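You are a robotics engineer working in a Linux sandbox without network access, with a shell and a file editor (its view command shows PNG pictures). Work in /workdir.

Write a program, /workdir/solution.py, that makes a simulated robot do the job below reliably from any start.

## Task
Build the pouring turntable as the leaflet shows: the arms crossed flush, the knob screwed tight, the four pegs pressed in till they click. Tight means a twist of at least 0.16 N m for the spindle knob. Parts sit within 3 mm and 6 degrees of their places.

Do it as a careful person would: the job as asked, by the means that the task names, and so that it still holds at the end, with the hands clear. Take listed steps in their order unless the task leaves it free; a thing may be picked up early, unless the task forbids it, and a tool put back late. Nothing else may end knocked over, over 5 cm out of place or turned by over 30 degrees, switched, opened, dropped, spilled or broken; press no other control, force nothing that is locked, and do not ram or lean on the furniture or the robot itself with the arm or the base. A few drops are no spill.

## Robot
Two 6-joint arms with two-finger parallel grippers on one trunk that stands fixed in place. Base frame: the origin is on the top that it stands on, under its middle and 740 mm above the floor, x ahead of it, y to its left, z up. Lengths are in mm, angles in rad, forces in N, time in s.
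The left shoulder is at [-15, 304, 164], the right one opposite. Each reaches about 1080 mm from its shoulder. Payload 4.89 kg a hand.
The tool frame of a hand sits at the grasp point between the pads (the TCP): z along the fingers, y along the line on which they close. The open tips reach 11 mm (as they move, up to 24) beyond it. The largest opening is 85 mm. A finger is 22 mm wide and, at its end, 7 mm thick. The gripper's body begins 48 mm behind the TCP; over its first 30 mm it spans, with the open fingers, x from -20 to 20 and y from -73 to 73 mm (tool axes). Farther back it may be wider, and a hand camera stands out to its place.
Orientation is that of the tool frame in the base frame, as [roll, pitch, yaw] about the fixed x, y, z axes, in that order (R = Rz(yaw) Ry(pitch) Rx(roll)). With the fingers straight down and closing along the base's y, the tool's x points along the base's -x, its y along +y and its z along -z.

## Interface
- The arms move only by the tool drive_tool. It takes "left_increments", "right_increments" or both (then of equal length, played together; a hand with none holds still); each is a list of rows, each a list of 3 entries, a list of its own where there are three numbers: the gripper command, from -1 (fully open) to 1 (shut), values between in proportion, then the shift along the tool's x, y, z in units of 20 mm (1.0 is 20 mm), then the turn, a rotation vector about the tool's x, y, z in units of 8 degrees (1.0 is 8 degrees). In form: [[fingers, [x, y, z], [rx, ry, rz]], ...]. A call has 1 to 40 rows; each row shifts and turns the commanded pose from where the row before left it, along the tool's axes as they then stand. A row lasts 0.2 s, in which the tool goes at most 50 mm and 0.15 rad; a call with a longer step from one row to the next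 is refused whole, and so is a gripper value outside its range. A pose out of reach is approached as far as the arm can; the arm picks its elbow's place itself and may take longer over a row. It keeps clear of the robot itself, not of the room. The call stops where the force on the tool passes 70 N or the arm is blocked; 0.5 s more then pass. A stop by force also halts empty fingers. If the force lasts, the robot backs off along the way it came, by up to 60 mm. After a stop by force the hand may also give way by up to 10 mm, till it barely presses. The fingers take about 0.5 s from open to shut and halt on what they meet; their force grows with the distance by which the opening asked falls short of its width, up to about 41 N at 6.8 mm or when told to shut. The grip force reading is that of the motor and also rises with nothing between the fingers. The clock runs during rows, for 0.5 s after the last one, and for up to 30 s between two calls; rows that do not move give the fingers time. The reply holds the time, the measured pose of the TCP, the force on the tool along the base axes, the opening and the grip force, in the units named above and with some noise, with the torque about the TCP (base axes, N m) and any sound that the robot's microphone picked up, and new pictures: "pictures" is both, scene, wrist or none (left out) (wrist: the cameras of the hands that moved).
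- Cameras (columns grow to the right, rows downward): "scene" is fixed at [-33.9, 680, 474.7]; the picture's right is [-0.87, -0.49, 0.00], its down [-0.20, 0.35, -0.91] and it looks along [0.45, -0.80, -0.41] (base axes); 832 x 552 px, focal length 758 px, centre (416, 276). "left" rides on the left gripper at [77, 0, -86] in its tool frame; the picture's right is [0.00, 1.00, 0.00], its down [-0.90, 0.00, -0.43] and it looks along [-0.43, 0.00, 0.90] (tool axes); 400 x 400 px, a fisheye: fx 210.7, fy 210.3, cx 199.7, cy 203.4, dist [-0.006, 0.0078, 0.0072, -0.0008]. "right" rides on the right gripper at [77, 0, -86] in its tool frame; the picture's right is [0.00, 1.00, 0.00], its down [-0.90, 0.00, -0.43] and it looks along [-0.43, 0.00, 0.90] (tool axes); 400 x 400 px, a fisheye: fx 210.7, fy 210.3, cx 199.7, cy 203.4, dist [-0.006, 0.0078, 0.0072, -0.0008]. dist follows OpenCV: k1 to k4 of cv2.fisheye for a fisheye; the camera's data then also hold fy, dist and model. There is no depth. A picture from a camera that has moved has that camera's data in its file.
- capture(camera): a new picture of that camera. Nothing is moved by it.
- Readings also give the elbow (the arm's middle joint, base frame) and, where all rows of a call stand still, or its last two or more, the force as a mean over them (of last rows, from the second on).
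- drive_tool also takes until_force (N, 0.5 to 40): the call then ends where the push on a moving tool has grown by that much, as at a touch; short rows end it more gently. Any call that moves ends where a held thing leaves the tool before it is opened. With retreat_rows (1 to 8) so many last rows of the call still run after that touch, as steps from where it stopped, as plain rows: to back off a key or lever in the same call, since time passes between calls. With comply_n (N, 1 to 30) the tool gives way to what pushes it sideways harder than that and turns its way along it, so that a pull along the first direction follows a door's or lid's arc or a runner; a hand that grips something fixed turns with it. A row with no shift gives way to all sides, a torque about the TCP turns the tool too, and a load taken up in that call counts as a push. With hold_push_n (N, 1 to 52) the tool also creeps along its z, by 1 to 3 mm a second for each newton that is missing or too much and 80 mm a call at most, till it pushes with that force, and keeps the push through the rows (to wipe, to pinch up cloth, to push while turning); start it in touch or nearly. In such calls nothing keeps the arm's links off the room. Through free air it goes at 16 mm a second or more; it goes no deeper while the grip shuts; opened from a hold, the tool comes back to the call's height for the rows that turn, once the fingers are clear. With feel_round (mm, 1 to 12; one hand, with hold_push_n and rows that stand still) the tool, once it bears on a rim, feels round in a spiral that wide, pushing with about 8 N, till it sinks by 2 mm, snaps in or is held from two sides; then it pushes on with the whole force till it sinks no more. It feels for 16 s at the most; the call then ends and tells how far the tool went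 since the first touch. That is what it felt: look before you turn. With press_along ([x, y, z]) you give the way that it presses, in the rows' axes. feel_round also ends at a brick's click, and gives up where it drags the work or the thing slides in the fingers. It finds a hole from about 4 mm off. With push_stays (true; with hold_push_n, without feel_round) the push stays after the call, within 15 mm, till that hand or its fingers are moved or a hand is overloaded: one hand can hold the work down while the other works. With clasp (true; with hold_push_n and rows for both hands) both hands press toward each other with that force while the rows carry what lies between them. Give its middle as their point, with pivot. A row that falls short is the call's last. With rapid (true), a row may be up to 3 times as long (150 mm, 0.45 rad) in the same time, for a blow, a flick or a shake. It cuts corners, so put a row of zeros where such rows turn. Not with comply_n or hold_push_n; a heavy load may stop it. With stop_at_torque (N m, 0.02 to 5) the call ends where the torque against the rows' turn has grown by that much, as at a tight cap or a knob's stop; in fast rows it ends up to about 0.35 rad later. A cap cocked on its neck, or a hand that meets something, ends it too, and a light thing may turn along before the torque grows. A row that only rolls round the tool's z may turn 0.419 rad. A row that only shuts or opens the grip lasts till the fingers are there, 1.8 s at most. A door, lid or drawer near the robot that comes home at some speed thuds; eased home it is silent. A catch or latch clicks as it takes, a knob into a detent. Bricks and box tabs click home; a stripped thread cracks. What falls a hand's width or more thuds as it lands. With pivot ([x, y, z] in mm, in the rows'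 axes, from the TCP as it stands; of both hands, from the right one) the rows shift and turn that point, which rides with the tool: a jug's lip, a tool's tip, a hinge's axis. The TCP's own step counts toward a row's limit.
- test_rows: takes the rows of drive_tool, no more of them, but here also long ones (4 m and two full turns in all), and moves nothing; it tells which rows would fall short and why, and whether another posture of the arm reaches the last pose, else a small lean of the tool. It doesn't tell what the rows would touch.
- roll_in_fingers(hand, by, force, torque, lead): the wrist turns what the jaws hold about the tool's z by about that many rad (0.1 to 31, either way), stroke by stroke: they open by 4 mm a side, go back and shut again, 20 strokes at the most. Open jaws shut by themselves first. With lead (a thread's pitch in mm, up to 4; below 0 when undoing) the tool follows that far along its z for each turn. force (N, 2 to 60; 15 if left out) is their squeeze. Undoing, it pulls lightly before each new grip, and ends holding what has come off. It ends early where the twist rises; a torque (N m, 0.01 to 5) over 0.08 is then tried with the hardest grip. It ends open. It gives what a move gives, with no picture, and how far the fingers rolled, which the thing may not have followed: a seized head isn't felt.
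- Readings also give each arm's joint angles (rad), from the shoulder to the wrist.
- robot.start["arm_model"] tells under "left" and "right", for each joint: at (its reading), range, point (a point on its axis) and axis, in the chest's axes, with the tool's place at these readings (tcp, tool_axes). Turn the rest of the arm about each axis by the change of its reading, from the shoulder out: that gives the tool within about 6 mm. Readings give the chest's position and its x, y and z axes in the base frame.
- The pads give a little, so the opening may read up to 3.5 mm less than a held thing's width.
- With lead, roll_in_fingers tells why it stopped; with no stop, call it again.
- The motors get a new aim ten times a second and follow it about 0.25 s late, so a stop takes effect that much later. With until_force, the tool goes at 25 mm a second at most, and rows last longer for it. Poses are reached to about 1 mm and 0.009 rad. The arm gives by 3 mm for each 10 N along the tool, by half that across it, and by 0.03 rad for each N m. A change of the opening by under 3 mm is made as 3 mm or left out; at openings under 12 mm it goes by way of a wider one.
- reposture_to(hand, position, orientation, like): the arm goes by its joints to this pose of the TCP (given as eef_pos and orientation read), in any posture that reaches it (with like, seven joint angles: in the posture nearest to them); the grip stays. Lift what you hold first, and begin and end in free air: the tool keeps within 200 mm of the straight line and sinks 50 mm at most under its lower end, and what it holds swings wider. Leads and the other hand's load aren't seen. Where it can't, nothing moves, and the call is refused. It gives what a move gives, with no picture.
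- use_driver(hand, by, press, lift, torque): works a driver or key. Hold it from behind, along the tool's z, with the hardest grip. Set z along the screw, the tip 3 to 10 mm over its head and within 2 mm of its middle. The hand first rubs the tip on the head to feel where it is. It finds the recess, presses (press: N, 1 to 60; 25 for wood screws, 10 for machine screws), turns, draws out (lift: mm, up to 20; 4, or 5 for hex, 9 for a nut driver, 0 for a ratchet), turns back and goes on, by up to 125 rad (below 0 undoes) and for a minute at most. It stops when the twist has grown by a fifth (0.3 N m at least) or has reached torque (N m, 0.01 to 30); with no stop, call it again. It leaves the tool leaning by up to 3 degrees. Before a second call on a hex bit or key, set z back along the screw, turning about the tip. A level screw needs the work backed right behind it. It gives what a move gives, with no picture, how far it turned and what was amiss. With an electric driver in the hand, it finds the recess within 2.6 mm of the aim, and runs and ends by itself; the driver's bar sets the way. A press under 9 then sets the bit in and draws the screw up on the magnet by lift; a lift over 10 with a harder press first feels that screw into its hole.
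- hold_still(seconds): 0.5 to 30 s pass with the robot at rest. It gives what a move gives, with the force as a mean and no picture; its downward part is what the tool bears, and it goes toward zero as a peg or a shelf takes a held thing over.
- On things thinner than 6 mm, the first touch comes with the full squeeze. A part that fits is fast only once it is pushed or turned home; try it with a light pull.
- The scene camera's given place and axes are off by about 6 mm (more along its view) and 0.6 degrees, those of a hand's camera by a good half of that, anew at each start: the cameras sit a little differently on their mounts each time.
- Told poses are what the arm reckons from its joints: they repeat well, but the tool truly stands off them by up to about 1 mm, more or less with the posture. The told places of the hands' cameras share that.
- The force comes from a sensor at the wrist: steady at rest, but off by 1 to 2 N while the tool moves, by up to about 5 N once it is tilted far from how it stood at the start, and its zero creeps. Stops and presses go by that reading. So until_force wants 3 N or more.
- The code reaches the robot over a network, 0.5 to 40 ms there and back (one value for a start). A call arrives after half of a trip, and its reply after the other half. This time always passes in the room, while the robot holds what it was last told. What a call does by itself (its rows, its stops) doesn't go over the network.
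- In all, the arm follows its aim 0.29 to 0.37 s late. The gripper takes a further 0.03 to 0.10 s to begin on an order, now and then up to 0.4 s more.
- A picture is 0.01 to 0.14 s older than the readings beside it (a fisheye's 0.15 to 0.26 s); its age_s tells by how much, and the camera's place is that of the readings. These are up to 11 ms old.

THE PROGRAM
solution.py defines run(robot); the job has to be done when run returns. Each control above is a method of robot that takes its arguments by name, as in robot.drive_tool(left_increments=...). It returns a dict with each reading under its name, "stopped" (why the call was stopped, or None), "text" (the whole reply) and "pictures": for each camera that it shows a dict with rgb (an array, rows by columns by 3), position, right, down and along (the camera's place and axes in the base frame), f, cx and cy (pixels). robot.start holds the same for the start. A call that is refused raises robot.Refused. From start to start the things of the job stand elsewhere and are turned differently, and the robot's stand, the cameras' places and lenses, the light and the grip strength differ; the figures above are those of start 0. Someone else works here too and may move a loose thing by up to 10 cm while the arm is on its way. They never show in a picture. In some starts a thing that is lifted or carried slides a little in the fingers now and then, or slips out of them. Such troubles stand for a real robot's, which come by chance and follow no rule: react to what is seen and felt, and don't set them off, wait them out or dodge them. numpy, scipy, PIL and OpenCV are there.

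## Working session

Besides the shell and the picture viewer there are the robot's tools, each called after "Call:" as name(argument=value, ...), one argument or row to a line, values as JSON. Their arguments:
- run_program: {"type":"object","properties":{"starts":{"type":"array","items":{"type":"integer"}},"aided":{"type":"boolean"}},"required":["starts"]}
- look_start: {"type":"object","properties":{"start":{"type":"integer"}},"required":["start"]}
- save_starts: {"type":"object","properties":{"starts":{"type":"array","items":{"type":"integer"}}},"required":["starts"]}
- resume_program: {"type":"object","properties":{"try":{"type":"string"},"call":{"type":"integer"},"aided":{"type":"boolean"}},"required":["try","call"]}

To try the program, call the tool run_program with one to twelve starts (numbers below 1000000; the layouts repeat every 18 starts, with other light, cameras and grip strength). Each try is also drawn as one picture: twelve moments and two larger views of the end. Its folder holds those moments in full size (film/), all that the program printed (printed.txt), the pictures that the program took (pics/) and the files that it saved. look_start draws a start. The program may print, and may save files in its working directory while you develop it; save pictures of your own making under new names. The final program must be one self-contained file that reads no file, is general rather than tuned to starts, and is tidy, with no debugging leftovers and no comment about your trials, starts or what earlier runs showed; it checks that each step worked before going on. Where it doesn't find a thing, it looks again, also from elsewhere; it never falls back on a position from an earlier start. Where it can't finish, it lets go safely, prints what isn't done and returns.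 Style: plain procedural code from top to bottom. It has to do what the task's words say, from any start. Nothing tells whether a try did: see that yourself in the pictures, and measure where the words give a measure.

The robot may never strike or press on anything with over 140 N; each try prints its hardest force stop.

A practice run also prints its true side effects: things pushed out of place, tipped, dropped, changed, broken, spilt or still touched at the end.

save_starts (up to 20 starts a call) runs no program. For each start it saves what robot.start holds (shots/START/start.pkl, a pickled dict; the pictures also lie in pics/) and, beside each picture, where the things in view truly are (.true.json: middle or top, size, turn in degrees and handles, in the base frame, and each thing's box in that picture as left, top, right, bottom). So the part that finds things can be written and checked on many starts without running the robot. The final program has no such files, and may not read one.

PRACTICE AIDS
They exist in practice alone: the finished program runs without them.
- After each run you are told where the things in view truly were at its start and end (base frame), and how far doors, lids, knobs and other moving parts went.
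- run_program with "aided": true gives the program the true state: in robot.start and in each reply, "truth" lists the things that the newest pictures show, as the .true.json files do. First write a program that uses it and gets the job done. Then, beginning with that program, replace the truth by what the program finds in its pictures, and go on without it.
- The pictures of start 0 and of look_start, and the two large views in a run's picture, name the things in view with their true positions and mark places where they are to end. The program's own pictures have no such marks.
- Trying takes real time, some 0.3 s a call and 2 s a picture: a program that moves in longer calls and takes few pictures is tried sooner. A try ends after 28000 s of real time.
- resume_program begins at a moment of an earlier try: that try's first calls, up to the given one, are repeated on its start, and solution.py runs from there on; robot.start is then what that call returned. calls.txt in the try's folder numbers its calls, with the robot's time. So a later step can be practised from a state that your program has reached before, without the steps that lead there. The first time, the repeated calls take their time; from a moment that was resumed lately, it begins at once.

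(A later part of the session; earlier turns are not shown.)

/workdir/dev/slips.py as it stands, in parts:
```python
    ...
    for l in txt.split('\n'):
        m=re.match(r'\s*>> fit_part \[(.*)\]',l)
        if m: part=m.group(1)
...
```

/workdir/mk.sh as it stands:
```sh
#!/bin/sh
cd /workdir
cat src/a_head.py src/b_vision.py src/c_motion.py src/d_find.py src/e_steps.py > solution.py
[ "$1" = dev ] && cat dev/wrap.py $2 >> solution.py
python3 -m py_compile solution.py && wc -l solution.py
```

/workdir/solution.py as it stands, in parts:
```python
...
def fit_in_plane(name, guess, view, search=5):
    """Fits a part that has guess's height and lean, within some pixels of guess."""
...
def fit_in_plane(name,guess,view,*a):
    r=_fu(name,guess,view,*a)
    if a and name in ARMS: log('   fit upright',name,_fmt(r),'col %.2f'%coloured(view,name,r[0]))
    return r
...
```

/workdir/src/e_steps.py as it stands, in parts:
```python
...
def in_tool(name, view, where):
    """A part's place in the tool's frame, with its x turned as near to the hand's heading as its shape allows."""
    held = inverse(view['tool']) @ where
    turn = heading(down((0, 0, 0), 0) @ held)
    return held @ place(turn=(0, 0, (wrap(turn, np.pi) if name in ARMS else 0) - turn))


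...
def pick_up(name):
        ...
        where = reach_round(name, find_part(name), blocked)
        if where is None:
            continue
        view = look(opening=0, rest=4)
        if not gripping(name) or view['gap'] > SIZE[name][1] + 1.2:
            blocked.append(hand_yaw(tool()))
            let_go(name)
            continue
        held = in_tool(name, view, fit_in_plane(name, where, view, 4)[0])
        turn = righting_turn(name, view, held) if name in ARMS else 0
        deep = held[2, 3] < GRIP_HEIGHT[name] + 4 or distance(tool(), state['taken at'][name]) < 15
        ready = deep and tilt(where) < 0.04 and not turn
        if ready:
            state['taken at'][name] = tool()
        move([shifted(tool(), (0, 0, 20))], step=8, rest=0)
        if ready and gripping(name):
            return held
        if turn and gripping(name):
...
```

Call:
run_program(
  starts=[88,16],
  aided=true,
)

```text
start 88: the program ran to its end; ended at 586 s after 228 calls; force stops 0; side effects: none; picture: runs/047_start88/film.png
truly, at the start (base frame, mm): spindle foot middle [340.0, 30.0, 49.0], turned -37.0 degrees; ball bearing middle [234.0, -230.0, 10.0], turned 97.0 degrees; hub disc middle [251.0, -329.0, 12.0], turned 97.0 degrees; nylon collar middle [309.0, -221.0, 9.0], turned 97.0 degrees; black arm middle [325.0, 343.0, 12.0], turned -178.0 degrees; teal arm middle [328.0, 273.0, 12.0], turned -178.0 degrees; spindle knob middle [330.0, -319.0, 17.0], turned 97.0 degrees; canvas peg middle [381.0, -192.0, 24.0], turned 97.0 degrees; canvas peg middle [387.0, -242.0, 24.0], turned 97.0 degrees; canvas peg middle [393.0, -292.0, 24.0], turned 97.0 degrees; canvas peg middle [399.0, -341.0, 24.0], turned 97.0 degrees; turntable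 leaflet middle [593.0, 22.0, 133.0], turned -90.0 degrees; turntable parts tray middle [315.0, -276.0, 9.0], turned -83.0 degrees; turntable arms tray middle [327.0, 308.0, 6.0], turned -88.0 degrees
truly, at the end (base frame, mm): spindle foot middle [339.0, 30.0, 49.0], turned -37.0 degrees; hub disc middle [340.0, 30.0, 54.0], turned 128.0 degrees; nylon collar middle [339.0, 30.0, 83.0], turned 101.0 degrees; black arm middle [340.0, 30.0, 70.0], turned 137.0 degrees; teal arm middle [339.0, 30.0, 70.0], turned -133.0 degrees; spindle knob middle [339.0, 30.0, 101.0], turned 150.0 degrees; canvas peg middle [263.0, -53.0, 84.0], turned 54.0 degrees; canvas peg middle [422.0, -46.0, 85.0], turned 145.0 degrees; canvas peg middle [416.0, 112.0, 84.0], turned -126.0 degrees; canvas peg middle [257.0, 107.0, 85.0], turned -61.0 degrees; turntable arms tray middle [327.0, 308.0, 6.0], turned -88.0 degrees; yellow t-shirt middle [265.0, 605.0, 22.0], its own corners (two of the hem, then the upper outer ends) [[315.0, 629.0, 3.0], [261.0, 599.0, 2.0], [232.0, 667.0, 1.0], [309.0, 490.0, 1.0]], the middle of its top edge [219.0, 570.0, 2.0], 22% lying open; turntable leaflet middle [593.0, 22.0, 133.0], turned -90.0 degrees
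left [] clock 586.0 calls 228 pics 71

start 16: the program ran to its end; ended at 663 s after 259 calls; force stops 0; side effects: none; picture: runs/047_start16/film.png
truly, at the start (base frame, mm): spindle foot middle [340.0, 30.0, 49.0], turned -37.0 degrees; ball bearing middle [234.0, -230.0, 10.0], turned 97.0 degrees; hub disc middle [251.0, -329.0, 12.0], turned 97.0 degrees; nylon collar middle [309.0, -221.0, 9.0], turned 97.0 degrees; black arm middle [325.0, 343.0, 12.0], turned -178.0 degrees; teal arm middle [328.0, 273.0, 12.0], turned -178.0 degrees; spindle knob middle [330.0, -319.0, 17.0], turned 97.0 degrees; canvas peg middle [381.0, -192.0, 24.0], turned 97.0 degrees; canvas peg middle [387.0, -242.0, 24.0], turned 97.0 degrees; canvas peg middle [393.0, -292.0, 24.0], turned 97.0 degrees; canvas peg middle [399.0, -341.0, 24.0], turned 97.0 degrees; turntable leaflet middle [593.0, 22.0, 133.0], turned -90.0 degrees; turntable parts tray middle [315.0, -276.0, 9.0], turned -83.0 degrees; turntable arms tray middle [327.0, 308.0, 6.0], turned -88.0 degrees
truly, at the end (base frame, mm): spindle foot middle [339.0, 30.0, 49.0], turned -37.0 degrees; ball bearing middle [339.0, 31.0, 40.0], turned 95.0 degrees; hub disc middle [340.0, 30.0, 54.0], turned 123.0 degrees; nylon collar middle [339.0, 30.0, 83.0], turned 97.0 degrees; black arm middle [340.0, 30.0, 70.0], turned 137.0 degrees; teal arm middle [340.0, 30.0, 70.0], turned -133.0 degrees; spindle knob middle [339.0, 30.0, 101.0], turned 150.0 degrees; canvas peg middle [422.0, -46.0, 84.0], turned 145.0 degrees; canvas peg middle [258.0, 107.0, 85.0], turned -61.0 degrees; canvas peg middle [416.0, 112.0, 84.0], turned -125.0 degrees; canvas peg middle [263.0, -52.0, 84.0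], turned 55.0 degrees; turntable arms tray middle [327.0, 308.0, 6.0], turned -88.0 degrees; turntable leaflet middle [593.0, 22.0, 133.0], turned -90.0 degrees
left [] clock 663.5 calls 259 pics 80
```

```bash
cd /workdir; for r in 047_start16 047_start88; do echo == $r; grep -E "^(>>|<<)|put_back|turn_over|draw_clear|<< enter_hole  -> False|<< press_home  -> False|reach_round  -> None" runs/$r/log.txt | grep -v "^<< fit_part  -> True" | tr '\n' ';' | sed 's/>> fit_part//g; s/  */ /g' | cut -c1-900; echo; done
n=$(grep -n ">> put_back \[teal" runs/046_start58/log.txt | head -1 | cut -d: -f1); sed -n "$((n-22)),$((n+14))p" runs/046_start58/log.txt | cut -c1-200; echo ....; n=$(grep -n ">> put_back \[peg" runs/046_start58/log.txt | head -1 | cut -d: -f1); sed -n "$((n-14)),$((n+10))p" runs/046_start58/log.txt | cut -c1-200; grep -hiE "hardest|stops so far|leant" runs/04[67]*/log.txt runs/04[67]*/printed.txt | cut -c1-250 | head
```

```text
== 047_start16
>> calibrate_camera [];<< calibrate_camera -> None; [ball bearing]; >> put_back [ball bearing]; << put_back -> None;<< fit_part -> False; [ball bearing]; [hub disc]; [black arm]; >> put_back [black arm]; << put_back -> None; [teal arm]; [nylon collar]; [knob]; [peg]; [peg]; [peg]; << enter_hole -> False; [peg];

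== 047_start88
>> calibrate_camera [];<< calibrate_camera -> None; [ball bearing]; [hub disc]; [black arm]; [teal arm]; [nylon collar]; [knob]; [peg]; [peg]; [peg]; [peg];

           fit loose teal arm [<327.3,280.4,12.0 h11.9 t0.0>, 0.94] col 1.00
        #62 drive [1] t139 [358.3, 286.6, 64.8] y11.9 F[0.0, 0.5, 0.8] gap40.0
        #63 drive [4, 8] t141 [359.4, 287.1, 30.6] y12.0 F[0.0, 0.3, 0.9] gap40.0
        #64 drive [2, 'wrist'] t142 [359.3, 287.1, 30.7] y12.0 F[0.0, 0.2, 0.8] gap40.0
             truth teal arm [328.0, 280.0, 12.0] yaw -168.0 tilt 0 in tool [32.1 -0.3 18.6]
           fit upright teal arm [<327.0,280.2,12.0 h12.0 t0.0>, 0.85] col 0.96
           fit loose teal arm [<327.0,280.2,12.0 h12.0 t0.0>, 0.85] col 0.96
      << reach_round  -> <327.0,280.2,12.0 h12.0 t0.0>
      #65 drive [4, 'wrist'] t144 [359.4, 287.1, 30.8] y12.0 F[0.2, 0.3, 0.6] gap26.1
           truth teal arm [328.0, 280.0, 12.0] yaw -168.0 tilt 0 in tool [32.2 -0.3 18.7]
         fit upright teal arm [<327.2,279.9,12.0 h12.0 t0.0>, 0.84] col 0.97
           fit upright teal arm [<327.1,279.8,12.0 h12.0 t0.4>, 0.86] col 0.98
           fit upright teal arm [<327.7,280.2,12.0 h11.8 t179.6>, 0.61] col 0.95
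      == righting_turn [teal arm, view, <33.1,-0.2,18.7 h180.0 t179.6>] -> 0
      #66 drive [3] t146 [358.9, 287.1, 50.7] y12.0 F[0.2, 0.4, -0.7] gap26.1
    << pick_up  -> <33.1,-0.2,18.7 h180.0 t179.6>
    >> hover_over_spindle [teal arm, <33.1,-0.2,18.7 h180.0 t179.6>, 0.79]
      #67 drive [12, 'wrist'] t147 [333.2, 240.0, 170.1] y19.4 F[-0.3, 0.3, 0.3] gap0.0 stopped in row 5 (left hand): the held thing left the tool; the commanded pose is now the measured o
           fit see_held teal arm [<302.4,229.3,150.9 h19.8 t0.6>, 0.34] col 0.43
           fit see_held teal arm [<302.4,229.3,151.1 h19.9 t0.4>, 0.32] col 0.42
      == see_held [teal arm, view, <33.1,-0.2,18.7 h180.0 t179.6>] -> [<33.1,-0.2,18.7 h180.0 t179.6>, False]
    << hover_over_spindle  -> None
    >> put_back [teal arm]
      #68 drive [3] t149 [333.2, 240.0, 170.0] y19.4 F[-0.2, 0.7, 0.5] gap40.0
      #69 drive [4] t150 [333.4, 240.0, 150.0] y19.4 F[0.1, 0.2, 0.7] gap40.0
    << put_back  -> None
      #70 drive [10, 'wrist'] t153 [229.7, 65.8, 149.6] y44.7 F[-0.2, 0.7, 0.8] gap40.0
      == see_foot [view] -> True
         fit shows_seated teal arm [<230.2,65.2,78.8 h45.0 t0.0>, 0.23] col 0.00
    == shows_seated [teal arm, 0.79] -> False
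  << thread_on  -> False
<< fit_part  -> False
>> fit_part [teal arm]
  >> thread_on [teal arm]
    >> pick_up [teal arm]
        #71 drive [9, 'wrist'] t155 [318.5, 270.7, 199.6] y0.3 F[-0.1, -0.2, 0.6] gap85.3
             fit upright teal arm [<372.6,254.8,12.0 h11.8 t0.0>, 0.66] col 1.00
....
           fit loose peg [<370.1,-311.6,24.0 h0.0 t0.0>, 0.88] col 1.00
      << reach_round  -> <370.1,-311.6,24.0 h0.0 t0.0>
      #240 drive [4, 'wrist'] t620 [370.0, -311.8, 47.1] y-89.9 F[0.5, 1.2, 1.2] gap17.7
           truth peg [370.0, -312.0, 24.0] yaw 94.0 tilt 0 in tool [-0.2  0.1 23.1]
         fit fit_in_plane peg [<367.1,-311.7,24.0 h0.0 t0.0>, 0.54] col 1.00
      #241 drive [3] t621 [370.1, -311.5, 67.0] y-89.9 F[0.6, 1.0, 0.5] gap17.7
    << pick_up  -> <0.2,-2.8,23.1 h180.0 t179.7>
      #242 test_rows every row is in reach
    == choose_twist [<151.2,-13.6,78.0 h-134.3 t0.0>, <0.2,-2.8,23.1 h180.0 t179.7>] -> <0.0,0.0,0.0 h0.0 t0.0>
    #243 drive [16, 'wrist'] t625 [153.0, -15.5, 142.1] y-134.5 F[0.4, 1.0, 0.8] gap17.7
         truth peg [153.0, -15.0, 119.0] yaw 50.0 tilt 0 in tool [ 0.3 -0.2 23.1]
         fit see_held peg [<150.9,-13.1,117.1 h-134.5 t0.3>, 0.44] col 1.00
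         fit see_held peg [<151.3,-12.8,119.0 h-134.5 t0.4>, 0.44] col 1.00
    == see_held [peg, view, <0.2,-2.8,23.1 h180.0 t179.7>] -> [<0.2,-2.8,23.1 h180.0 t179.7>, False]
    >> put_back [peg]
      #244 drive [6, 15] t627 [153.4, -16.6, 169.7] y-134.5 F[0.3, 1.0, 0.3] gap17.7
      #245 drive [14] t630 [370.1, -310.5, 77.9] y-89.8 F[0.5, 1.1, 1.0] gap17.7
      #246 drive [7, 4] t632 [370.2, -312.7, 47.5] y-89.8 F[0.2, 1.7, 1.3] gap17.7
      #247 drive [3] t634 [370.2, -312.7, 47.4] y-89.8 F[0.4, 1.0, 1.2] gap32.5
      #248 drive [6] t636 [370.1, -312.6, 149.8] y-89.8 F[0.2, 1.2, 0.5] gap32.5
    << put_back  -> None
  << set_peg  -> False
<< fit_part  -> False
>> fit_part [peg]
  >> set_peg [-1]
```

```bash
cd /workdir; ./mk.sh; awk 'length>120{print FILENAME": "FNR}' solution.py; python3 -m pyflakes solution.py 2>&1 | head; python3 - <<'E'
import ast,re,collections
s=open('solution.py').read(); t=ast.parse(s)
names=[n.name for n in t.body if isinstance(n,(ast.FunctionDef,ast.ClassDef))]+[x.id for n in t.body if isinstance(n,ast.Assign) for tg in n.targets for x in ast.walk(tg) if isinstance(x,ast.Name)]
use=collections.Counter(x.id for x in ast.walk(t) if isinstance(x,ast.Name) and isinstance(x.ctx,ast.Load))
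print('unused',[n for n in names if use[n]==0])
for f in t.body:
    if isinstance(f,ast.FunctionDef):
        st={x.id for x in ast.walk(f) if isinstance(x,ast.Name) and isinstance(x.ctx,ast.Store)}|{a.arg for a in f.args.args}
        ld={x.id for x in ast.walk(f) if isinstance(x,ast.Name) and isinstance(x.ctx,ast.Load)}
        if st-ld-{'_'}: print(f.name,st-ld)
E
grep -n "truth\|open(\|pickle\|print(" solution.py
```

```text
1152 solution.py
python3.13: No module named pyflakes
unused []
1147:        print(f'Not finished: {trouble}.')
1149:            print(f"Still to fit: {', '.join(state['to do'])}.")
```

```bash
cd /workdir; for spec in "047_start16 ball 24" "047_start16 black 16" "046_start1015 black 16"; do set -- $spec; n=$(grep -n ">> put_back \[$2" runs/$1/log.txt | head -1 | cut -d: -f1); sed -n "$((n-$3)),$((n+5))p" runs/$1/log.txt | cut -c1-190; echo ....; done
```

```text
          #16 test_rows every row is in reach
        == choose_yaw [ball bearing, <233.9,-230.1,10.0 h0.0 t0.0>, []] -> -1.57
        #17 drive [11, 'wrist'] t56 [234.7, -230.4, 76.2] y-89.9 F[0.1, 0.5, -0.2] gap46.4
             truth ball bearing [234.0, -230.0, 10.0] yaw 97.0 tilt 0 in tool [ 0.3 -0.5 66.2]
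           fit fit_in_plane ball bearing [<234.3,-230.0,10.0 h0.0 t0.0>, 0.96] col 1.00
           fit loose ball bearing [<234.3,-230.0,10.0 h0.0 t0.0>, 0.96] col 1.00
        #18 drive [1] t57 [233.7, -230.8, 64.9] y-89.9 F[0.2, 0.5, 0.0] gap46.4
        #19 drive [4, 8] t59 [235.2, -229.5, 29.0] y-90.4 F[0.2, 0.9, -0.1] gap46.4
        #20 drive [2, 'wrist'] t60 [235.1, -229.5, 28.9] y-90.4 F[0.0, 0.7, 0.1] gap46.4
             truth ball bearing [234.0, -230.0, 10.0] yaw 97.0 tilt 0 in tool [-0.5 -1.2 18.9]
           fit fit_in_plane ball bearing [<234.3,-230.2,10.0 h0.0 t0.0>, 0.90] col 1.00
           fit loose ball bearing [<234.3,-230.2,10.0 h0.0 t0.0>, 0.90] col 1.00
      << reach_round  -> <234.3,-230.2,10.0 h0.0 t0.0>
      #21 drive [4, 'wrist'] t62 [235.0, -229.5, 29.1] y-90.4 F[-0.4, 0.6, -0.1] gap31.7
           truth ball bearing [235.0, -230.0, 10.0] yaw 97.0 tilt 0 in tool [-0.5 -0.1 19.1]
         fit fit_in_plane ball bearing [<234.8,-230.2,10.0 h0.0 t0.0>, 0.85] col 1.00
      #22 drive [3] t63 [235.0, -229.5, 48.6] y-90.4 F[0.2, 0.8, -1.2] gap31.7
    << pick_up  -> <-0.7,-0.3,19.1 h-180.0 t179.6>
    >> hover_over_spindle [ball bearing, <-0.7,-0.3,19.1 h-180.0 t179.6>, -1.57]
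      #23 drive [15, 'wrist'] t65 [267.2, -150.6, 170.1] y-89.9 F[-0.1, 0.4, -0.9] gap0.0 heard: thud stopped in row 7 (left hand): the held thing left the tool; the commanded pose is now th
           fit see_held ball bearing [<266.9,-151.3,151.0 h-89.9 t0.3>, 0.00] col 0.00
           fit see_held ball bearing [<266.9,-151.3,151.0 h-89.9 t0.3>, 0.00] col 0.00
      == see_held [ball bearing, view, <-0.7,-0.3,19.1 h-180.0 t179.6>] -> [<-0.7,-0.3,19.1 h-180.0 t179.6>, False]
    << hover_over_spindle  -> None
    >> put_back [ball bearing]
      #24 drive [3] t67 [267.1, -150.6, 169.9] y-89.9 F[-0.5, 0.0, -0.2] gap45.4
      #25 drive [4] t68 [267.4, -150.8, 150.2] y-89.9 F[0.0, 0.3, 0.0] gap45.4
    << put_back  -> None
      #26 drive [9, 'wrist'] t71 [340.0, 29.8, 149.1] y-89.9 F[0.5, 0.4, 0.3] gap45.4
      == see_foot [view] -> True
....
           fit upright black arm [<325.4,343.2,12.0 h2.5 t0.0>, 0.91] col 0.78
           fit loose black arm [<325.4,343.2,12.0 h2.5 t0.0>, 0.91] col 0.78
        #64 drive [1] t154 [357.9, 344.2, 65.0] y2.7 F[-0.2, 0.5, 0.2] gap40.3
        #65 drive [4, 8] t156 [357.5, 344.2, 30.0] y2.2 F[0.3, 0.2, 0.0] gap40.3
        #66 drive [2, 'wrist'] t157 [357.4, 344.2, 30.0] y2.2 F[0.3, 0.0, 0.4] gap40.3
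             truth black arm [325.0, 343.0, 12.0] yaw -178.0 tilt 0 in tool [32.4  0.1 18. ]
           fit upright black arm [<325.4,343.0,12.0 h2.4 t0.0>, 0.86] col 0.88
           fit loose black arm [<325.4,343.0,12.0 h2.4 t0.0>, 0.86] col 0.88
      << reach_round  -> <325.4,343.0,12.0 h2.4 t0.0>
      #67 drive [4, 'wrist'] t159 [357.5, 344.2, 30.1] y2.2 F[-0.7, 0.1, 0.7] gap25.9
           truth black arm [325.0, 343.0, 12.0] yaw -178.0 tilt 0 in tool [32.6  0.1 18. ]
         fit upright black arm [<325.6,342.6,12.0 h2.3 t0.0>, 0.86] col 0.89
           fit upright black arm [<325.5,342.6,12.0 h2.3 t0.1>, 0.82] col 0.89
           fit upright black arm [<325.7,342.6,12.0 h2.3 t179.9>, 0.61] col 0.89
      == righting_turn [black arm, view, <32.0,-0.3,18.0 h179.9 t179.9>] -> 0
      #68 drive [3] t160 [357.2, 344.4, 49.9] y2.2 F[0.3, 0.5, -0.7] gap0.0 stopped in row 3 (left hand): the held thing left the tool; the commanded pose is now the measured o
      >> put_back [black arm]
        #69 drive [3] t162 [357.2, 344.4, 49.9] y2.2 F[0.2, 0.5, -0.9] gap40.0
        #70 drive [6] t164 [357.0, 344.0, 149.9] y2.2 F[0.2, 0.3, -0.8] gap40.0
      << put_back  -> None
        #71 drive [6, 'wrist'] t166 [319.7, 270.4, 200.1] y0.2 F[0.5, 0.7, -0.3] gap85.1
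             fit upright black arm [<325.3,342.5,12.0 h2.1 t0.0>, 0.95] col 0.85
....
        #60 drive [2] t147 [349.9, 300.4, 36.5] y3.4 F[-0.3, 0.0, -0.2] gap32.8
        #61 drive [2, 'wrist'] t148 [349.9, 300.4, 36.5] y3.4 F[0.0, -0.4, -0.2] gap32.8
             truth black arm [317.0, 299.0, 12.0] yaw -177.0 tilt 0 in tool [32.9  0.6 24.6]
           fit upright black arm [<317.4,298.7,12.0 h3.5 t0.0>, 0.76] col 0.81
           fit upright black arm [<308.8,290.7,17.0 h6.3 t90.0>, 0.27] col 0.78
           fit upright black arm [<307.5,304.5,17.0 h6.5 t90.0>, 0.31] col 0.80
           fit fit_loose black arm [<316.8,298.7,13.1 h3.6 t0.4>, 0.81] col 0.81
           fit loose black arm [<317.4,298.7,12.0 h3.5 t0.0>, 0.76] col 0.81
      << reach_round  -> <317.4,298.7,12.0 h3.5 t0.0>
      #62 drive [4, 'wrist'] t152 [350.0, 300.4, 36.5] y3.4 F[0.6, 0.1, 2.2] gap26.0
           truth black arm [317.0, 299.0, 12.0] yaw -177.0 tilt 0 in tool [33.   0.6 24.5]
         fit upright black arm [<317.5,298.6,12.0 h3.5 t0.0>, 0.79] col 0.85
           fit upright black arm [<317.5,298.6,12.0 h3.5 t0.0>, 0.79] col 0.85
           fit upright black arm [<318.2,298.6,12.0 h3.5 t180.0>, 0.63] col 0.86
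      == righting_turn [black arm, view, <32.5,0.1,24.5 h179.9 t180.0>] -> 0
      #63 drive [3] t154 [349.9, 300.9, 56.3] y3.4 F[-0.2, -0.4, -0.7] gap26.0
      >> put_back [black arm]
        #64 drive [23, 15] t159 [349.5, 300.8, 169.3] y3.4 F[0.0, -0.1, -1.2] gap26.0
        #65 drive [5] t161 [350.4, 330.1, 60.7] y3.9 F[-0.7, -0.9, -0.8] gap26.0
        #66 drive [7, 4] t163 [350.9, 330.5, 36.4] y3.9 F[-0.2, -0.8, -0.8] gap26.0 stopped in row 7 
        #67 drive [3] t164 [350.9, 330.4, 36.4] y3.9 F[-0.2, -0.6, 0.1] gap40.5
        #68 drive [7] t167 [351.1, 330.4, 150.0] y3.9 F[-0.3, -0.2, 0.1] gap40.5
....
```

```bash
cd /workdir; python3 - <<'E'
p='src/e_steps.py'; s=open(p).read()
old="        held = in_tool(name, view, fit_in_plane(name, where, view, 4)[0])\n"
new="""        fits = [fit_in_plane(name, where, view, search) for search in (4, 1)]
        held = in_tool(name, view, max(fits, key=lambda result: result[1])[0])
"""
assert old in s
open(p,'w').write(s.replace(old,new))
E
./mk.sh; python3 -c "import ast;ast.parse(open('solution.py').read())"; cp solution.py dev/solution_048.py; cp -r src dev/src_048; tail -5 solution.py
```

```text
1153 solution.py
        if state['to do']:
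            print(f"Still to fit: {', '.join(state['to do'])}.")
        if state['to do'] and gripping(state['to do'][0]):
            put_back(state['to do'][0])
    move(way_to(down(REST, 0)))
```

Call:
run_program(
  starts=[100,101,102,103,104,105,106,107,108,109,110,111],
)

```text
start 100: the program ran to its end; ended at 602 s after 239 calls; force stops 0; side effects: none; picture: runs/048_start100/film.png
truly, at the start (base frame, mm): spindle foot middle [366.0, 14.0, 49.0], turned -153.0 degrees; ball bearing middle [191.0, -215.0, 10.0], turned 98.0 degrees; hub disc middle [210.0, -314.0, 12.0], turned 98.0 degrees; nylon collar middle [265.0, -205.0, 9.0], turned 98.0 degrees; black arm middle [327.0, 323.0, 12.0], turned -179.0 degrees; teal arm middle [328.0, 253.0, 12.0], turned -179.0 degrees; spindle knob middle [290.0, -302.0, 17.0], turned 98.0 degrees; canvas peg middle [336.0, -174.0, 24.0], turned 98.0 degrees; canvas peg middle [344.0, -223.0, 24.0], turned 98.0 degrees; canvas peg middle [351.0, -273.0, 24.0], turned 98.0 degrees; canvas peg middle [358.0, -322.0, 24.0], turned 98.0 degrees; turntable leaflet middle [599.0, 15.0, 133.0], turned -90.0 degrees; turntable parts tray middle [273.0, -259.0, 9.0], turned -82.0 degrees; turntable arms tray middle [327.0, 288.0, 6.0], turned -89.0 degrees
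truly, at the end (base frame, mm): spindle foot middle [366.0, 14.0, 49.0], turned -153.0 degrees; hub disc middle [366.0, 14.0, 54.0], turned 110.0 degrees; black arm middle [366.0, 14.0, 70.0], turned 136.0 degrees; teal arm middle [366.0, 14.0, 70.0], turned -134.0 degrees; spindle knob middle [366.0, 14.0, 101.0], turned 153.0 degrees; canvas peg middle [444.0, 95.0, 84.0], turned -125.0 degrees; canvas peg middle [285.0, 92.0, 84.0], turned -60.0 degrees; canvas peg middle [447.0, -64.0, 85.0], turned 145.0 degrees; canvas peg middle [287.0, -67.0, 85.0], turned 54.0 degrees; turntable arms tray middle [327.0, 288.0, 6.0], turned -89.0 degrees; yellow t-shirt middle [265.0, 605.0, 22.0], its own corners (two of the hem, then the upper outer ends) [[315.0, 629.0, 3.0], [261.0, 599.0, 2.0], [232.0, 667.0, 1.0], [309.0, 490.0, 1.0]], the middle of its top edge [219.0, 570.0, 2.0], 22% lying open; turntable leaflet middle [599.0, 15.0, 133.0], turned -90.0 degrees

start 101: the program ran to its end; ended at 1238 s after 435 calls; force stops 0; side effects: none; picture: runs/048_start101/film.png
truly, at the start (base frame, mm): spindle foot middle [285.0, -21.0, 49.0], turned -1.0 degrees; ball bearing middle [196.0, -235.0, 10.0], turned 95.0 degrees; hub disc middle [209.0, -334.0, 12.0], turned 95.0 degrees; nylon collar middle [270.0, -228.0, 9.0], turned 95.0 degrees; black arm middle [327.0, 320.0, 12.0], turned 172.0 degrees; teal arm middle [317.0, 251.0, 12.0], turned 172.0 degrees; spindle knob middle [289.0, -327.0, 17.0], turned 95.0 degrees; canvas peg middle [343.0, -202.0, 24.0], turned 95.0 degrees; canvas peg middle [348.0, -252.0, 24.0], turned 95.0 degrees; canvas peg middle [352.0, -302.0, 24.0], turned 95.0 degrees; canvas peg middle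 [356.0, -352.0, 24.0], turned 95.0 degrees; turntable leaflet middle [599.0, 15.0, 133.0], turned -90.0 degrees; turntable parts tray middle [275.0, -283.0, 9.0], turned -85.0 degrees; dial tray middle [517.0, 35.0, 665.0], turned -90.0 degrees; clock movement middle [404.0, 35.0, 671.0], turned -90.0 degrees; turntable arms tray middle [322.0, 286.0, 6.0], turned -98.0 degrees
truly, at the end (base frame, mm): spindle foot middle [284.0, -20.0, 49.0], turned -1.0 degrees; hub disc middle [284.0, -20.0, 54.0], turned 128.0 degrees; nylon collar middle [270.0, -228.0, 9.0], turned 95.0 degrees; black arm middle [284.0, -20.0, 70.0], turned 158.0 degrees; teal arm middle [311.0, 249.0, 12.0], turned 170.0 degrees; spindle knob middle [289.0, -327.0, 17.0], turned 95.0 degrees; canvas peg middle [343.0, -202.0, 24.0], turned 95.0 degrees; canvas peg middle [348.0, -252.0, 24.0], turned 95.0 degrees; canvas peg middle [352.0, -302.0, 24.0], turned 95.0 degrees; canvas peg middle [356.0, -352.0, 24.0], turned 95.0 degrees; turntable arms tray middle [322.0, 286.0, 6.0], turned -98.0 degrees; yellow t-shirt middle [265.0, 605.0, 22.0], its own corners (two of the hem, then the upper outer ends) [[315.0, 629.0, 3.0], [261.0, 599.0, 2.0], [232.0, 667.0, 1.0], [309.0, 490.0, 1.0]], the middle of its top edge [219.0, 570.0, 2.0], 22% lying open; turntable leaflet middle [599.0, 15.0, 133.0], turned -90.0 degrees
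Not finished: the teal arm doesn't go into its place.
Still to fit: teal arm, nylon collar, knob, peg, peg, peg, peg.

start 102: the program ran to its end; ended at 591 s after 225 calls; force stops 0; side effects: none; picture: runs/048_start102/film.png
truly, at the start (base frame, mm): spindle foot middle [295.0, -68.0, 49.0], turned -18.0 degrees; ball bearing middle [196.0, -251.0, 10.0], turned 90.0 degrees; hub disc middle [202.0, -351.0, 12.0], turned 90.0 degrees; nylon collar middle [271.0, -250.0, 9.0], turned 90.0 degrees; black arm middle [313.0, 288.0, 12.0], turned 170.0 degrees; teal arm middle [302.0, 219.0, 12.0], turned 170.0 degrees; spindle knob middle [282.0, -350.0, 17.0], turned 90.0 degrees; canvas peg middle [346.0, -230.0, 24.0], turned 90.0 degrees; canvas peg middle [347.0, -280.0, 24.0], turned 90.0 degrees; canvas peg middle [347.0, -330.0, 24.0], turned 90.0 degrees; canvas peg middle [347.0, -380.0, 24.0], turned 90.0 degrees; turntable leaflet middle [585.0, -95.0, 133.0], turned -94.0 degrees; turntable parts tray middle [272.0, -305.0, 9.0], turned -90.0 degrees; turntable arms tray middle [307.0, 253.0, 6.0], turned -100.0 degrees
truly, at the end (base frame, mm): spindle foot middle [294.0, -67.0, 49.0], turned -17.0 degrees; ball bearing middle [294.0, -66.0, 40.0], turned 89.0 degrees; hub disc middle [295.0, -66.0, 54.0], turned 120.0 degrees; nylon collar middle [294.0, -66.0, 83.0], turned 89.0 degrees; black arm middle [295.0, -67.0, 70.0], turned 138.0 degrees; teal arm middle [295.0, -67.0, 70.0], turned -132.0 degrees; spindle knob middle [294.0, -67.0, 101.0], turned 145.0 degrees; canvas peg middle [370.0, 16.0, 84.0], turned -132.0 degrees; canvas peg middle [212.0, 9.0, 85.0], turned -67.0 degrees; canvas peg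 middle [378.0, -143.0, 85.0], turned 138.0 degrees; canvas peg middle [219.0, -150.0, 84.0], turned 48.0 degrees; turntable arms tray middle [307.0, 253.0, 6.0], turned -100.0 degrees

start 103: the program ran to its end; ended at 578 s after 225 calls; force stops 0; side effects: none; picture: runs/048_start103/film.png
truly, at the start (base frame, mm): spindle foot middle [316.0, -13.0, 49.0], turned -147.0 degrees; ball bearing middle [218.0, -252.0, 10.0], turned 103.0 degrees; hub disc middle [246.0, -348.0, 12.0], turned 103.0 degrees; nylon collar middle [291.0, -235.0, 9.0], turned 103.0 degrees; black arm middle [324.0, 306.0, 12.0], turned 170.0 degrees; teal arm middle [311.0, 237.0, 12.0], turned 170.0 degrees; spindle knob middle [324.0, -330.0, 17.0], turned 103.0 degrees; canvas peg middle [359.0, -198.0, 24.0], turned 103.0 degrees; canvas peg middle [370.0, -247.0, 24.0], turned 103.0 degrees; canvas peg middle [382.0, -295.0, 24.0], turned 103.0 degrees; canvas peg middle [394.0, -344.0, 24.0], turned 103.0 degrees; turntable leaflet middle [598.0, 8.0, 133.0], turned -89.0 degrees; turntable parts tray middle [303.0, -288.0, 9.0], turned -77.0 degrees; turntable arms tray middle [317.0, 271.0, 6.0], turned -100.0 degrees
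truly, at the end (base frame, mm): spindle foot middle [314.0, -11.0, 49.0], turned -147.0 degrees; hub disc middle [315.0, -11.0, 54.0], turned 115.0 degrees; black arm middle [315.0, -11.0, 70.0], turned 136.0 degrees; teal arm middle [315.0, -11.0, 70.0], turned -134.0 degrees; spindle knob middle [314.0, -11.0, 101.0], turned 157.0 degrees; canvas peg middle [395.0, -90.0, 84.0], turned 149.0 degrees; canvas peg middle [393.0, 69.0, 84.0], turned -120.0 degrees; canvas peg middle [234.0, 67.0, 84.0], turned -56.0 degrees; canvas peg middle [237.0, -92.0, 84.0], turned 59.0 degrees; turntable arms tray middle [317.0, 271.0, 6.0], turned -100.0 degrees; yellow t-shirt middle [265.0, 605.0, 22.0], its own corners (two of the hem, then the upper outer ends) [[315.0, 629.0, 3.0], [261.0, 599.0, 2.0], [232.0, 667.0, 1.0], [309.0, 490.0, 1.0]], the middle of its top edge [219.0, 570.0, 2.0], 22% lying open; turntable leaflet middle [598.0, 8.0, 133.0], turned -89.0 degrees

start 104: the program ran to its end; ended at 575 s after 227 calls; force stops 0; side effects: none; picture: runs/048_start104/film.png
truly, at the start (base frame, mm): spindle foot middle [324.0, 39.0, 49.0], turned 108.0 degrees; ball bearing middle [203.0, -194.0, 10.0], turned 97.0 degrees; hub disc middle [220.0, -292.0, 12.0], turned 97.0 degrees; nylon collar middle [277.0, -185.0, 9.0], turned 97.0 degrees; black arm middle [317.0, 332.0, 12.0], turned -180.0 degrees; teal arm middle [317.0, 262.0, 12.0], turned -180.0 degrees; spindle knob middle [299.0, -283.0, 17.0], turned 97.0 degrees; canvas peg middle [349.0, -156.0, 24.0], turned 97.0 degrees; canvas peg middle [355.0, -206.0, 24.0], turned 97.0 degrees; canvas peg middle [361.0, -255.0, 24.0], turned 97.0 degrees; canvas peg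 middle [367.0, -305.0, 24.0], turned 97.0 degrees; turntable leaflet middle [571.0, -62.0, 133.0], turned -87.0 degrees; turntable parts tray middle [284.0, -239.0, 9.0], turned -83.0 degrees; turntable arms tray middle [317.0, 297.0, 6.0], turned -90.0 degrees
truly, at the end (base frame, mm): spindle foot middle [323.0, 40.0, 49.0], turned 108.0 degrees; ball bearing middle [324.0, 40.0, 40.0], turned 96.0 degrees; hub disc middle [324.0, 40.0, 54.0], turned 125.0 degrees; nylon collar middle [323.0, 40.0, 83.0], turned 114.0 degrees; black arm middle [324.0, 40.0, 70.0], turned 135.0 degrees; teal arm middle [323.0, 40.0, 70.0], turned -135.0 degrees; spindle knob middle [323.0, 40.0, 101.0], turned 151.0 degrees; canvas peg middle [403.0, -40.0, 85.0], turned 143.0 degrees; canvas peg middle [244.0, -40.0, 84.0], turned 53.0 degrees; canvas peg middle [244.0, 119.0, 84.0], turned -62.0 degrees; canvas peg middle [403.0, 119.0, 85.0], turned -128.0 degrees; turntable arms tray middle [317.0, 297.0, 6.0], turned -90.0 degrees; yellow t-shirt middle [265.0, 605.0, 22.0], its own corners (two of the hem, then the upper outer ends) [[315.0, 629.0, 3.0], [261.0, 599.0, 2.0], [232.0, 667.0, 1.0], [309.0, 490.0, 1.0]], the middle of its top edge [219.0, 570.0, 2.0], 22% lying open

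start 105: the program ran to its end; ended at 550 s after 214 calls; force stops 0; side effects: none; picture: runs/048_start105/film.png
truly, at the start (base frame, mm): spindle foot middle [282.0, -3.0, 49.0], turned 119.0 degrees; ball bearing middle [208.0, -220.0, 10.0], turned 94.0 degrees; hub disc middle [221.0, -319.0, 12.0], turned 94.0 degrees; nylon collar middle [283.0, -214.0, 9.0], turned 94.0 degrees; black arm middle [322.0, 317.0, 12.0], turned -177.0 degrees; teal arm middle [326.0, 247.0, 12.0], turned -177.0 degrees; spindle knob middle [301.0, -313.0, 17.0], turned 94.0 degrees; canvas peg middle [356.0, -188.0, 24.0], turned 94.0 degrees; canvas peg middle [360.0, -238.0, 24.0], turned 94.0 degrees; canvas peg middle [364.0, -288.0, 24.0], turned 94.0 degrees; canvas peg middle [368.0, -338.0, 24.0], turned 94.0 degrees; turntable leaflet middle [599.0, 15.0, 133.0], turned -90.0 degrees; turntable parts tray middle [287.0, -269.0, 9.0], turned -86.0 degrees; turntable arms tray middle [324.0, 282.0, 6.0], turned -87.0 degrees
truly, at the end (base frame, mm): spindle foot middle [282.0, -2.0, 49.0], turned 119.0 degrees; hub disc middle [282.0, -2.0, 54.0], turned 124.0 degrees; black arm middle [282.0, -2.0, 70.0], turned 134.0 degrees; teal arm middle [282.0, -2.0, 70.0], turned -135.0 degrees; spindle knob middle [282.0, -2.0, 101.0], turned 148.0 degrees; canvas peg middle [361.0, -83.0, 85.0], turned 140.0 degrees; canvas peg middle [362.0, 77.0, 84.0], turned -131.0 degrees; canvas peg middle [204.0, 78.0, 85.0], turned -66.0 degrees; canvas peg middle [202.0, -82.0, 84.0], turned 50.0 degrees; turntable arms tray middle [324.0, 282.0, 6.0], turned -87.0 degrees; yellow t-shirt middle [265.0, 605.0, 22.0], its own corners (two of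 the hem, then the upper outer ends) [[316.0, 628.0, 3.0], [261.0, 599.0, 2.0], [233.0, 667.0, 1.0], [309.0, 490.0, 1.0]], the middle of its top edge [220.0, 570.0, 2.0], 22% lying open; turntable leaflet middle [599.0, 15.0, 133.0], turned -90.0 degrees

start 106: the program ran to its end; ended at 589 s after 238 calls; force stops 0; side effects: none; picture: runs/048_start106/film.png
truly, at the start (base frame, mm): spindle foot middle [340.0, 29.0, 49.0], turned -37.0 degrees; ball bearing middle [234.0, -230.0, 10.0], turned 97.0 degrees; hub disc middle [251.0, -329.0, 12.0], turned 97.0 degrees; nylon collar middle [309.0, -221.0, 9.0], turned 97.0 degrees; black arm middle [326.0, 343.0, 12.0], turned -178.0 degrees; teal arm middle [328.0, 273.0, 12.0], turned -178.0 degrees; spindle knob middle [330.0, -319.0, 17.0], turned 97.0 degrees; canvas peg middle [381.0, -193.0, 24.0], turned 97.0 degrees; canvas peg middle [387.0, -242.0, 24.0], turned 97.0 degrees; canvas peg middle [393.0, -292.0, 24.0], turned 97.0 degrees; canvas peg middle [398.0, -342.0, 24.0], turned 97.0 degrees; turntable leaflet middle [593.0, 22.0, 133.0], turned -90.0 degrees; turntable parts tray middle [315.0, -276.0, 9.0], turned -83.0 degrees; turntable arms tray middle [327.0, 308.0, 6.0], turned -88.0 degrees
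truly, at the end (base frame, mm): spindle foot middle [339.0, 30.0, 49.0], turned -37.0 degrees; hub disc middle [340.0, 30.0, 54.0], turned 127.0 degrees; black arm middle [340.0, 30.0, 70.0], turned 137.0 degrees; teal arm middle [340.0, 30.0, 70.0], turned -133.0 degrees; spindle knob middle [339.0, 30.0, 101.0], turned 152.0 degrees; canvas peg middle [416.0, 112.0, 84.0], turned -125.0 degrees; canvas peg middle [258.0, 107.0, 84.0], turned -61.0 degrees; canvas peg middle [421.0, -47.0, 84.0], turned 144.0 degrees; canvas peg middle [263.0, -52.0, 84.0], turned 55.0 degrees; turntable arms tray middle [327.0, 308.0, 6.0], turned -88.0 degrees; yellow t-shirt middle [265.0, 605.0, 22.0], its own corners (two of the hem, then the upper outer ends) [[316.0, 628.0, 3.0], [261.0, 599.0, 2.0], [233.0, 667.0, 1.0], [309.0, 490.0, 1.0]], the middle of its top edge [220.0, 570.0, 2.0], 22% lying open; turntable leaflet middle [593.0, 22.0, 133.0], turned -90.0 degrees

start 107: the program ran to its end; ended at 599 s after 239 calls; force stops 0; side effects: none; picture: runs/048_start107/film.png
truly, at the start (base frame, mm): spindle foot middle [239.0, -35.0, 49.0], turned -28.0 degrees; ball bearing middle [199.0, -245.0, 10.0], turned 97.0 degrees; hub disc middle [215.0, -344.0, 12.0], turned 97.0 degrees; nylon collar middle [273.0, -236.0, 9.0], turned 97.0 degrees; black arm middle [333.0, 304.0, 12.0], turned 176.0 degrees; teal arm middle [328.0, 234.0, 12.0], turned 176.0 degrees; spindle knob middle [295.0, -334.0, 17.0], turned 97.0 degrees; canvas peg middle [346.0, -208.0, 24.0], turned 97.0 degrees; canvas peg middle [351.0, -257.0, 24.0], turned 97.0 degrees; canvas peg middle [357.0, -307.0, 24.0], turned 97.0 degrees; canvas peg middle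 [363.0, -357.0, 24.0], turned 97.0 degrees; turntable leaflet middle [584.0, -85.0, 133.0], turned -92.0 degrees; turntable parts tray middle [280.0, -291.0, 9.0], turned -83.0 degrees; turntable arms tray middle [330.0, 269.0, 6.0], turned -94.0 degrees
truly, at the end (base frame, mm): spindle foot middle [238.0, -34.0, 49.0], turned -28.0 degrees; hub disc middle [238.0, -34.0, 54.0], turned 128.0 degrees; black arm middle [239.0, -34.0, 70.0], turned 134.0 degrees; teal arm middle [238.0, -34.0, 70.0], turned -136.0 degrees; spindle knob middle [238.0, -34.0, 101.0], turned 150.0 degrees; canvas peg middle [319.0, 44.0, 84.0], turned -129.0 degrees; canvas peg middle [161.0, 47.0, 85.0], turned -65.0 degrees; canvas peg middle [157.0, -112.0, 84.0], turned 51.0 degrees; canvas peg middle [316.0, -115.0, 85.0], turned 141.0 degrees; turntable arms tray middle [330.0, 269.0, 6.0], turned -94.0 degrees; yellow t-shirt middle [265.0, 555.0, 22.0], its own corners (two of the hem, then the upper outer ends) [[316.0, 578.0, 3.0], [261.0, 549.0, 2.0], [233.0, 617.0, 1.0], [309.0, 440.0, 1.0]], the middle of its top edge [220.0, 520.0, 2.0], 22% lying open

start 108: the program ran to its end; ended at 607 s after 244 calls; force stops 0; side effects: none; picture: runs/048_start108/film.png
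truly, at the start (base frame, mm): spindle foot middle [331.0, -23.0, 49.0], turned -2.0 degrees; ball bearing middle [194.0, -270.0, 10.0], turned 89.0 degrees; hub disc middle [198.0, -370.0, 12.0], turned 89.0 degrees; nylon collar middle [269.0, -272.0, 9.0], turned 89.0 degrees; black arm middle [323.0, 261.0, 12.0], turned 175.0 degrees; teal arm middle [316.0, 192.0, 12.0], turned 175.0 degrees; spindle knob middle [278.0, -372.0, 17.0], turned 89.0 degrees; canvas peg middle [345.0, -253.0, 24.0], turned 89.0 degrees; canvas peg middle [344.0, -303.0, 24.0], turned 89.0 degrees; canvas peg middle [343.0, -353.0, 24.0], turned 89.0 degrees; canvas peg middle [342.0, -403.0, 24.0], turned 89.0 degrees; turntable leaflet middle [596.0, -11.0, 133.0], turned -92.0 degrees; turntable parts tray middle [268.0, -327.0, 9.0], turned -91.0 degrees
truly, at the end (base frame, mm): spindle foot middle [331.0, -23.0, 49.0], turned -2.0 degrees; ball bearing middle [331.0, -22.0, 40.0], turned 89.0 degrees; hub disc middle [331.0, -22.0, 54.0], turned 120.0 degrees; nylon collar middle [330.0, -23.0, 83.0], turned 92.0 degrees; black arm middle [331.0, -22.0, 70.0], turned 137.0 degrees; teal arm middle [330.0, -22.0, 70.0], turned -133.0 degrees; spindle knob middle [331.0, -23.0, 101.0], turned -11.0 degrees; canvas peg middle [249.0, 55.0, 85.0], turned -70.0 degrees; canvas peg middle [253.0, -104.0, 84.0], turned 45.0 degrees; canvas peg middle [407.0, 59.0, 84.0], turned -134.0 degrees; canvas peg middle [413.0, -99.0, 84.0], turned 136.0 degrees; turntable arms tray middle [319.0, 227.0, 6.0], turned -95.0 degrees; turntable leaflet middle [596.0, -11.0, 133.0], turned -92.0 degrees

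start 109: the program ran to its end; ended at 596 s after 230 calls; force stops 0; side effects: none; picture: runs/048_start109/film.png
truly, at the start (base frame, mm): spindle foot middle [305.0, 100.0, 49.0], turned 12.0 degrees; ball bearing middle [239.0, -173.0, 10.0], turned 92.0 degrees; hub disc middle [248.0, -273.0, 12.0], turned 92.0 degrees; nylon collar middle [314.0, -171.0, 9.0], turned 92.0 degrees; black arm middle [310.0, 365.0, 12.0], turned 171.0 degrees; teal arm middle [300.0, 296.0, 12.0], turned 171.0 degrees; spindle knob middle [328.0, -270.0, 17.0], turned 92.0 degrees; canvas peg middle [389.0, -148.0, 24.0], turned 92.0 degrees; canvas peg middle [390.0, -198.0, 24.0], turned 92.0 degrees; canvas peg middle [392.0, -248.0, 24.0], turned 92.0 degrees; canvas peg middle [393.0, -298.0, 24.0], turned 92.0 degrees; turntable leaflet middle [594.0, 77.0, 133.0], turned -89.0 degrees; turntable parts tray middle [316.0, -226.0, 9.0], turned -88.0 degrees; turntable arms tray middle [305.0, 331.0, 6.0], turned -99.0 degrees
truly, at the end (base frame, mm): spindle foot middle [304.0, 101.0, 49.0], turned 12.0 degrees; hub disc middle [305.0, 101.0, 54.0], turned 119.0 degrees; black arm middle [305.0, 101.0, 70.0], turned 135.0 degrees; teal arm middle [305.0, 101.0, 70.0], turned -134.0 degrees; spindle knob middle [304.0, 101.0, 101.0], turned 147.0 degrees; canvas peg middle [226.0, 21.0, 84.0], turned 48.0 degrees; canvas peg middle [385.0, 22.0, 84.0], turned 138.0 degrees; canvas peg middle [225.0, 180.0, 84.0], turned -42.0 degrees; canvas peg middle [383.0, 181.0, 84.0], turned -120.0 degrees; turntable arms tray middle [305.0, 331.0, 6.0], turned -99.0 degrees; yellow t-shirt middle [265.0, 655.0, 22.0], its own corners (two of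 the hem, then the upper outer ends) [[315.0, 679.0, 3.0], [261.0, 649.0, 2.0], [232.0, 717.0, 1.0], [309.0, 540.0, 1.0]], the middle of its top edge [219.0, 620.0, 2.0], 22% lying open; turntable leaflet middle [594.0, 77.0, 133.0], turned -89.0 degrees

start 110: the program ran to its end; ended at 571 s after 224 calls; force stops 0; side effects: none; picture: runs/048_start110/film.png
truly, at the start (base frame, mm): spindle foot middle [303.0, 29.0, 49.0], turned -121.0 degrees; ball bearing middle [203.0, -259.0, 10.0], turned 106.0 degrees; hub disc middle [235.0, -353.0, 12.0], turned 106.0 degrees; nylon collar middle [276.0, -238.0, 9.0], turned 106.0 degrees; black arm middle [328.0, 343.0, 12.0], turned -176.0 degrees; teal arm middle [333.0, 274.0, 12.0], turned -176.0 degrees; spindle knob middle [312.0, -332.0, 17.0], turned 106.0 degrees; canvas peg middle [342.0, -199.0, 24.0], turned 106.0 degrees; canvas peg middle [356.0, -247.0, 24.0], turned 106.0 degrees; canvas peg middle [369.0, -295.0, 24.0], turned 106.0 degrees; canvas peg middle [383.0, -343.0, 24.0], turned 106.0 degrees; turntable leaflet middle [571.0, -21.0, 133.0], turned -88.0 degrees; turntable parts tray middle [290.0, -291.0, 9.0], turned -74.0 degrees; turntable arms tray middle [331.0, 309.0, 6.0], turned -86.0 degrees
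truly, at the end (base frame, mm): spindle foot middle [303.0, 29.0, 49.0], turned -121.0 degrees; hub disc middle [304.0, 29.0, 54.0], turned 119.0 degrees; nylon collar middle [303.0, 29.0, 83.0], turned 115.0 degrees; black arm middle [303.0, 29.0, 70.0], turned 138.0 degrees; teal arm middle [303.0, 29.0, 70.0], turned -132.0 degrees; spindle knob middle [303.0, 29.0, 101.0], turned 159.0 degrees; canvas peg middle [379.0, 112.0, 84.0], turned -117.0 degrees; canvas peg middle [227.0, -54.0, 84.0], turned 63.0 degrees; canvas peg middle [220.0, 105.0, 84.0], turned -59.0 degrees; canvas peg middle [386.0, -47.0, 84.0], turned 153.0 degrees; turntable arms tray middle [331.0, 309.0, 6.0], turned -86.0 degrees; yellow t-shirt middle [265.0, 605.0, 22.0], its own corners (two of the hem, then the upper outer ends) [[315.0, 629.0, 3.0], [261.0, 599.0, 2.0], [232.0, 667.0, 1.0], [309.0, 490.0, 1.0]], the middle of its top edge [219.0, 570.0, 2.0], 22% lying open; turntable leaflet middle [571.0, -21.0, 133.0], turned -88.0 degrees

start 111: the program ran to its end; ended at 603 s after 232 calls; force stops 0; side effects: none; picture: runs/048_start111/film.png
truly, at the start (base frame, mm): spindle foot middle [334.0, 1.0, 49.0], turned 102.0 degrees; ball bearing middle [219.0, -233.0, 10.0], turned 98.0 degrees; hub disc middle [238.0, -332.0, 12.0], turned 98.0 degrees; nylon collar middle [293.0, -223.0, 9.0], turned 98.0 degrees; black arm middle [314.0, 307.0, 12.0], turned -179.0 degrees; teal arm middle [315.0, 237.0, 12.0], turned -179.0 degrees; spindle knob middle [317.0, -320.0, 17.0], turned 98.0 degrees; canvas peg middle [364.0, -192.0, 24.0], turned 98.0 degrees; canvas peg middle [372.0, -241.0, 24.0], turned 98.0 degrees; canvas peg middle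 [379.0, -291.0, 24.0], turned 98.0 degrees; canvas peg middle [386.0, -340.0, 24.0], turned 98.0 degrees; turntable leaflet middle [580.0, 52.0, 133.0], turned -89.0 degrees; turntable parts tray middle [301.0, -277.0, 9.0], turned -82.0 degrees; turntable arms tray middle [314.0, 272.0, 6.0], turned -89.0 degrees
truly, at the end (base frame, mm): spindle foot middle [333.0, 2.0, 49.0], turned 102.0 degrees; ball bearing middle [333.0, 2.0, 40.0], turned 98.0 degrees; hub disc middle [334.0, 2.0, 54.0], turned 112.0 degrees; nylon collar middle [333.0, 2.0, 83.0], turned 113.0 degrees; black arm middle [334.0, 2.0, 70.0], turned 136.0 degrees; teal arm middle [333.0, 2.0, 70.0], turned -134.0 degrees; spindle knob middle [333.0, 2.0, 101.0], turned 152.0 degrees; canvas peg middle [256.0, -80.0, 84.0], turned 55.0 degrees; canvas peg middle [252.0, 80.0, 84.0], turned -60.0 degrees; canvas peg middle [411.0, 83.0, 84.0], turned -125.0 degrees; canvas peg middle [415.0, -76.0, 84.0], turned 145.0 degrees; turntable arms tray middle [314.0, 272.0, 6.0], turned -89.0 degrees; yellow t-shirt middle [265.0, 605.0, 22.0], its own corners (two of the hem, then the upper outer ends) [[315.0, 629.0, 3.0], [261.0, 599.0, 2.0], [232.0, 667.0, 1.0], [309.0, 490.0, 1.0]], the middle of its top edge [219.0, 570.0, 2.0], 22% lying open; turntable leaflet middle [580.0, 52.0, 133.0], turned -89.0 degrees
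```

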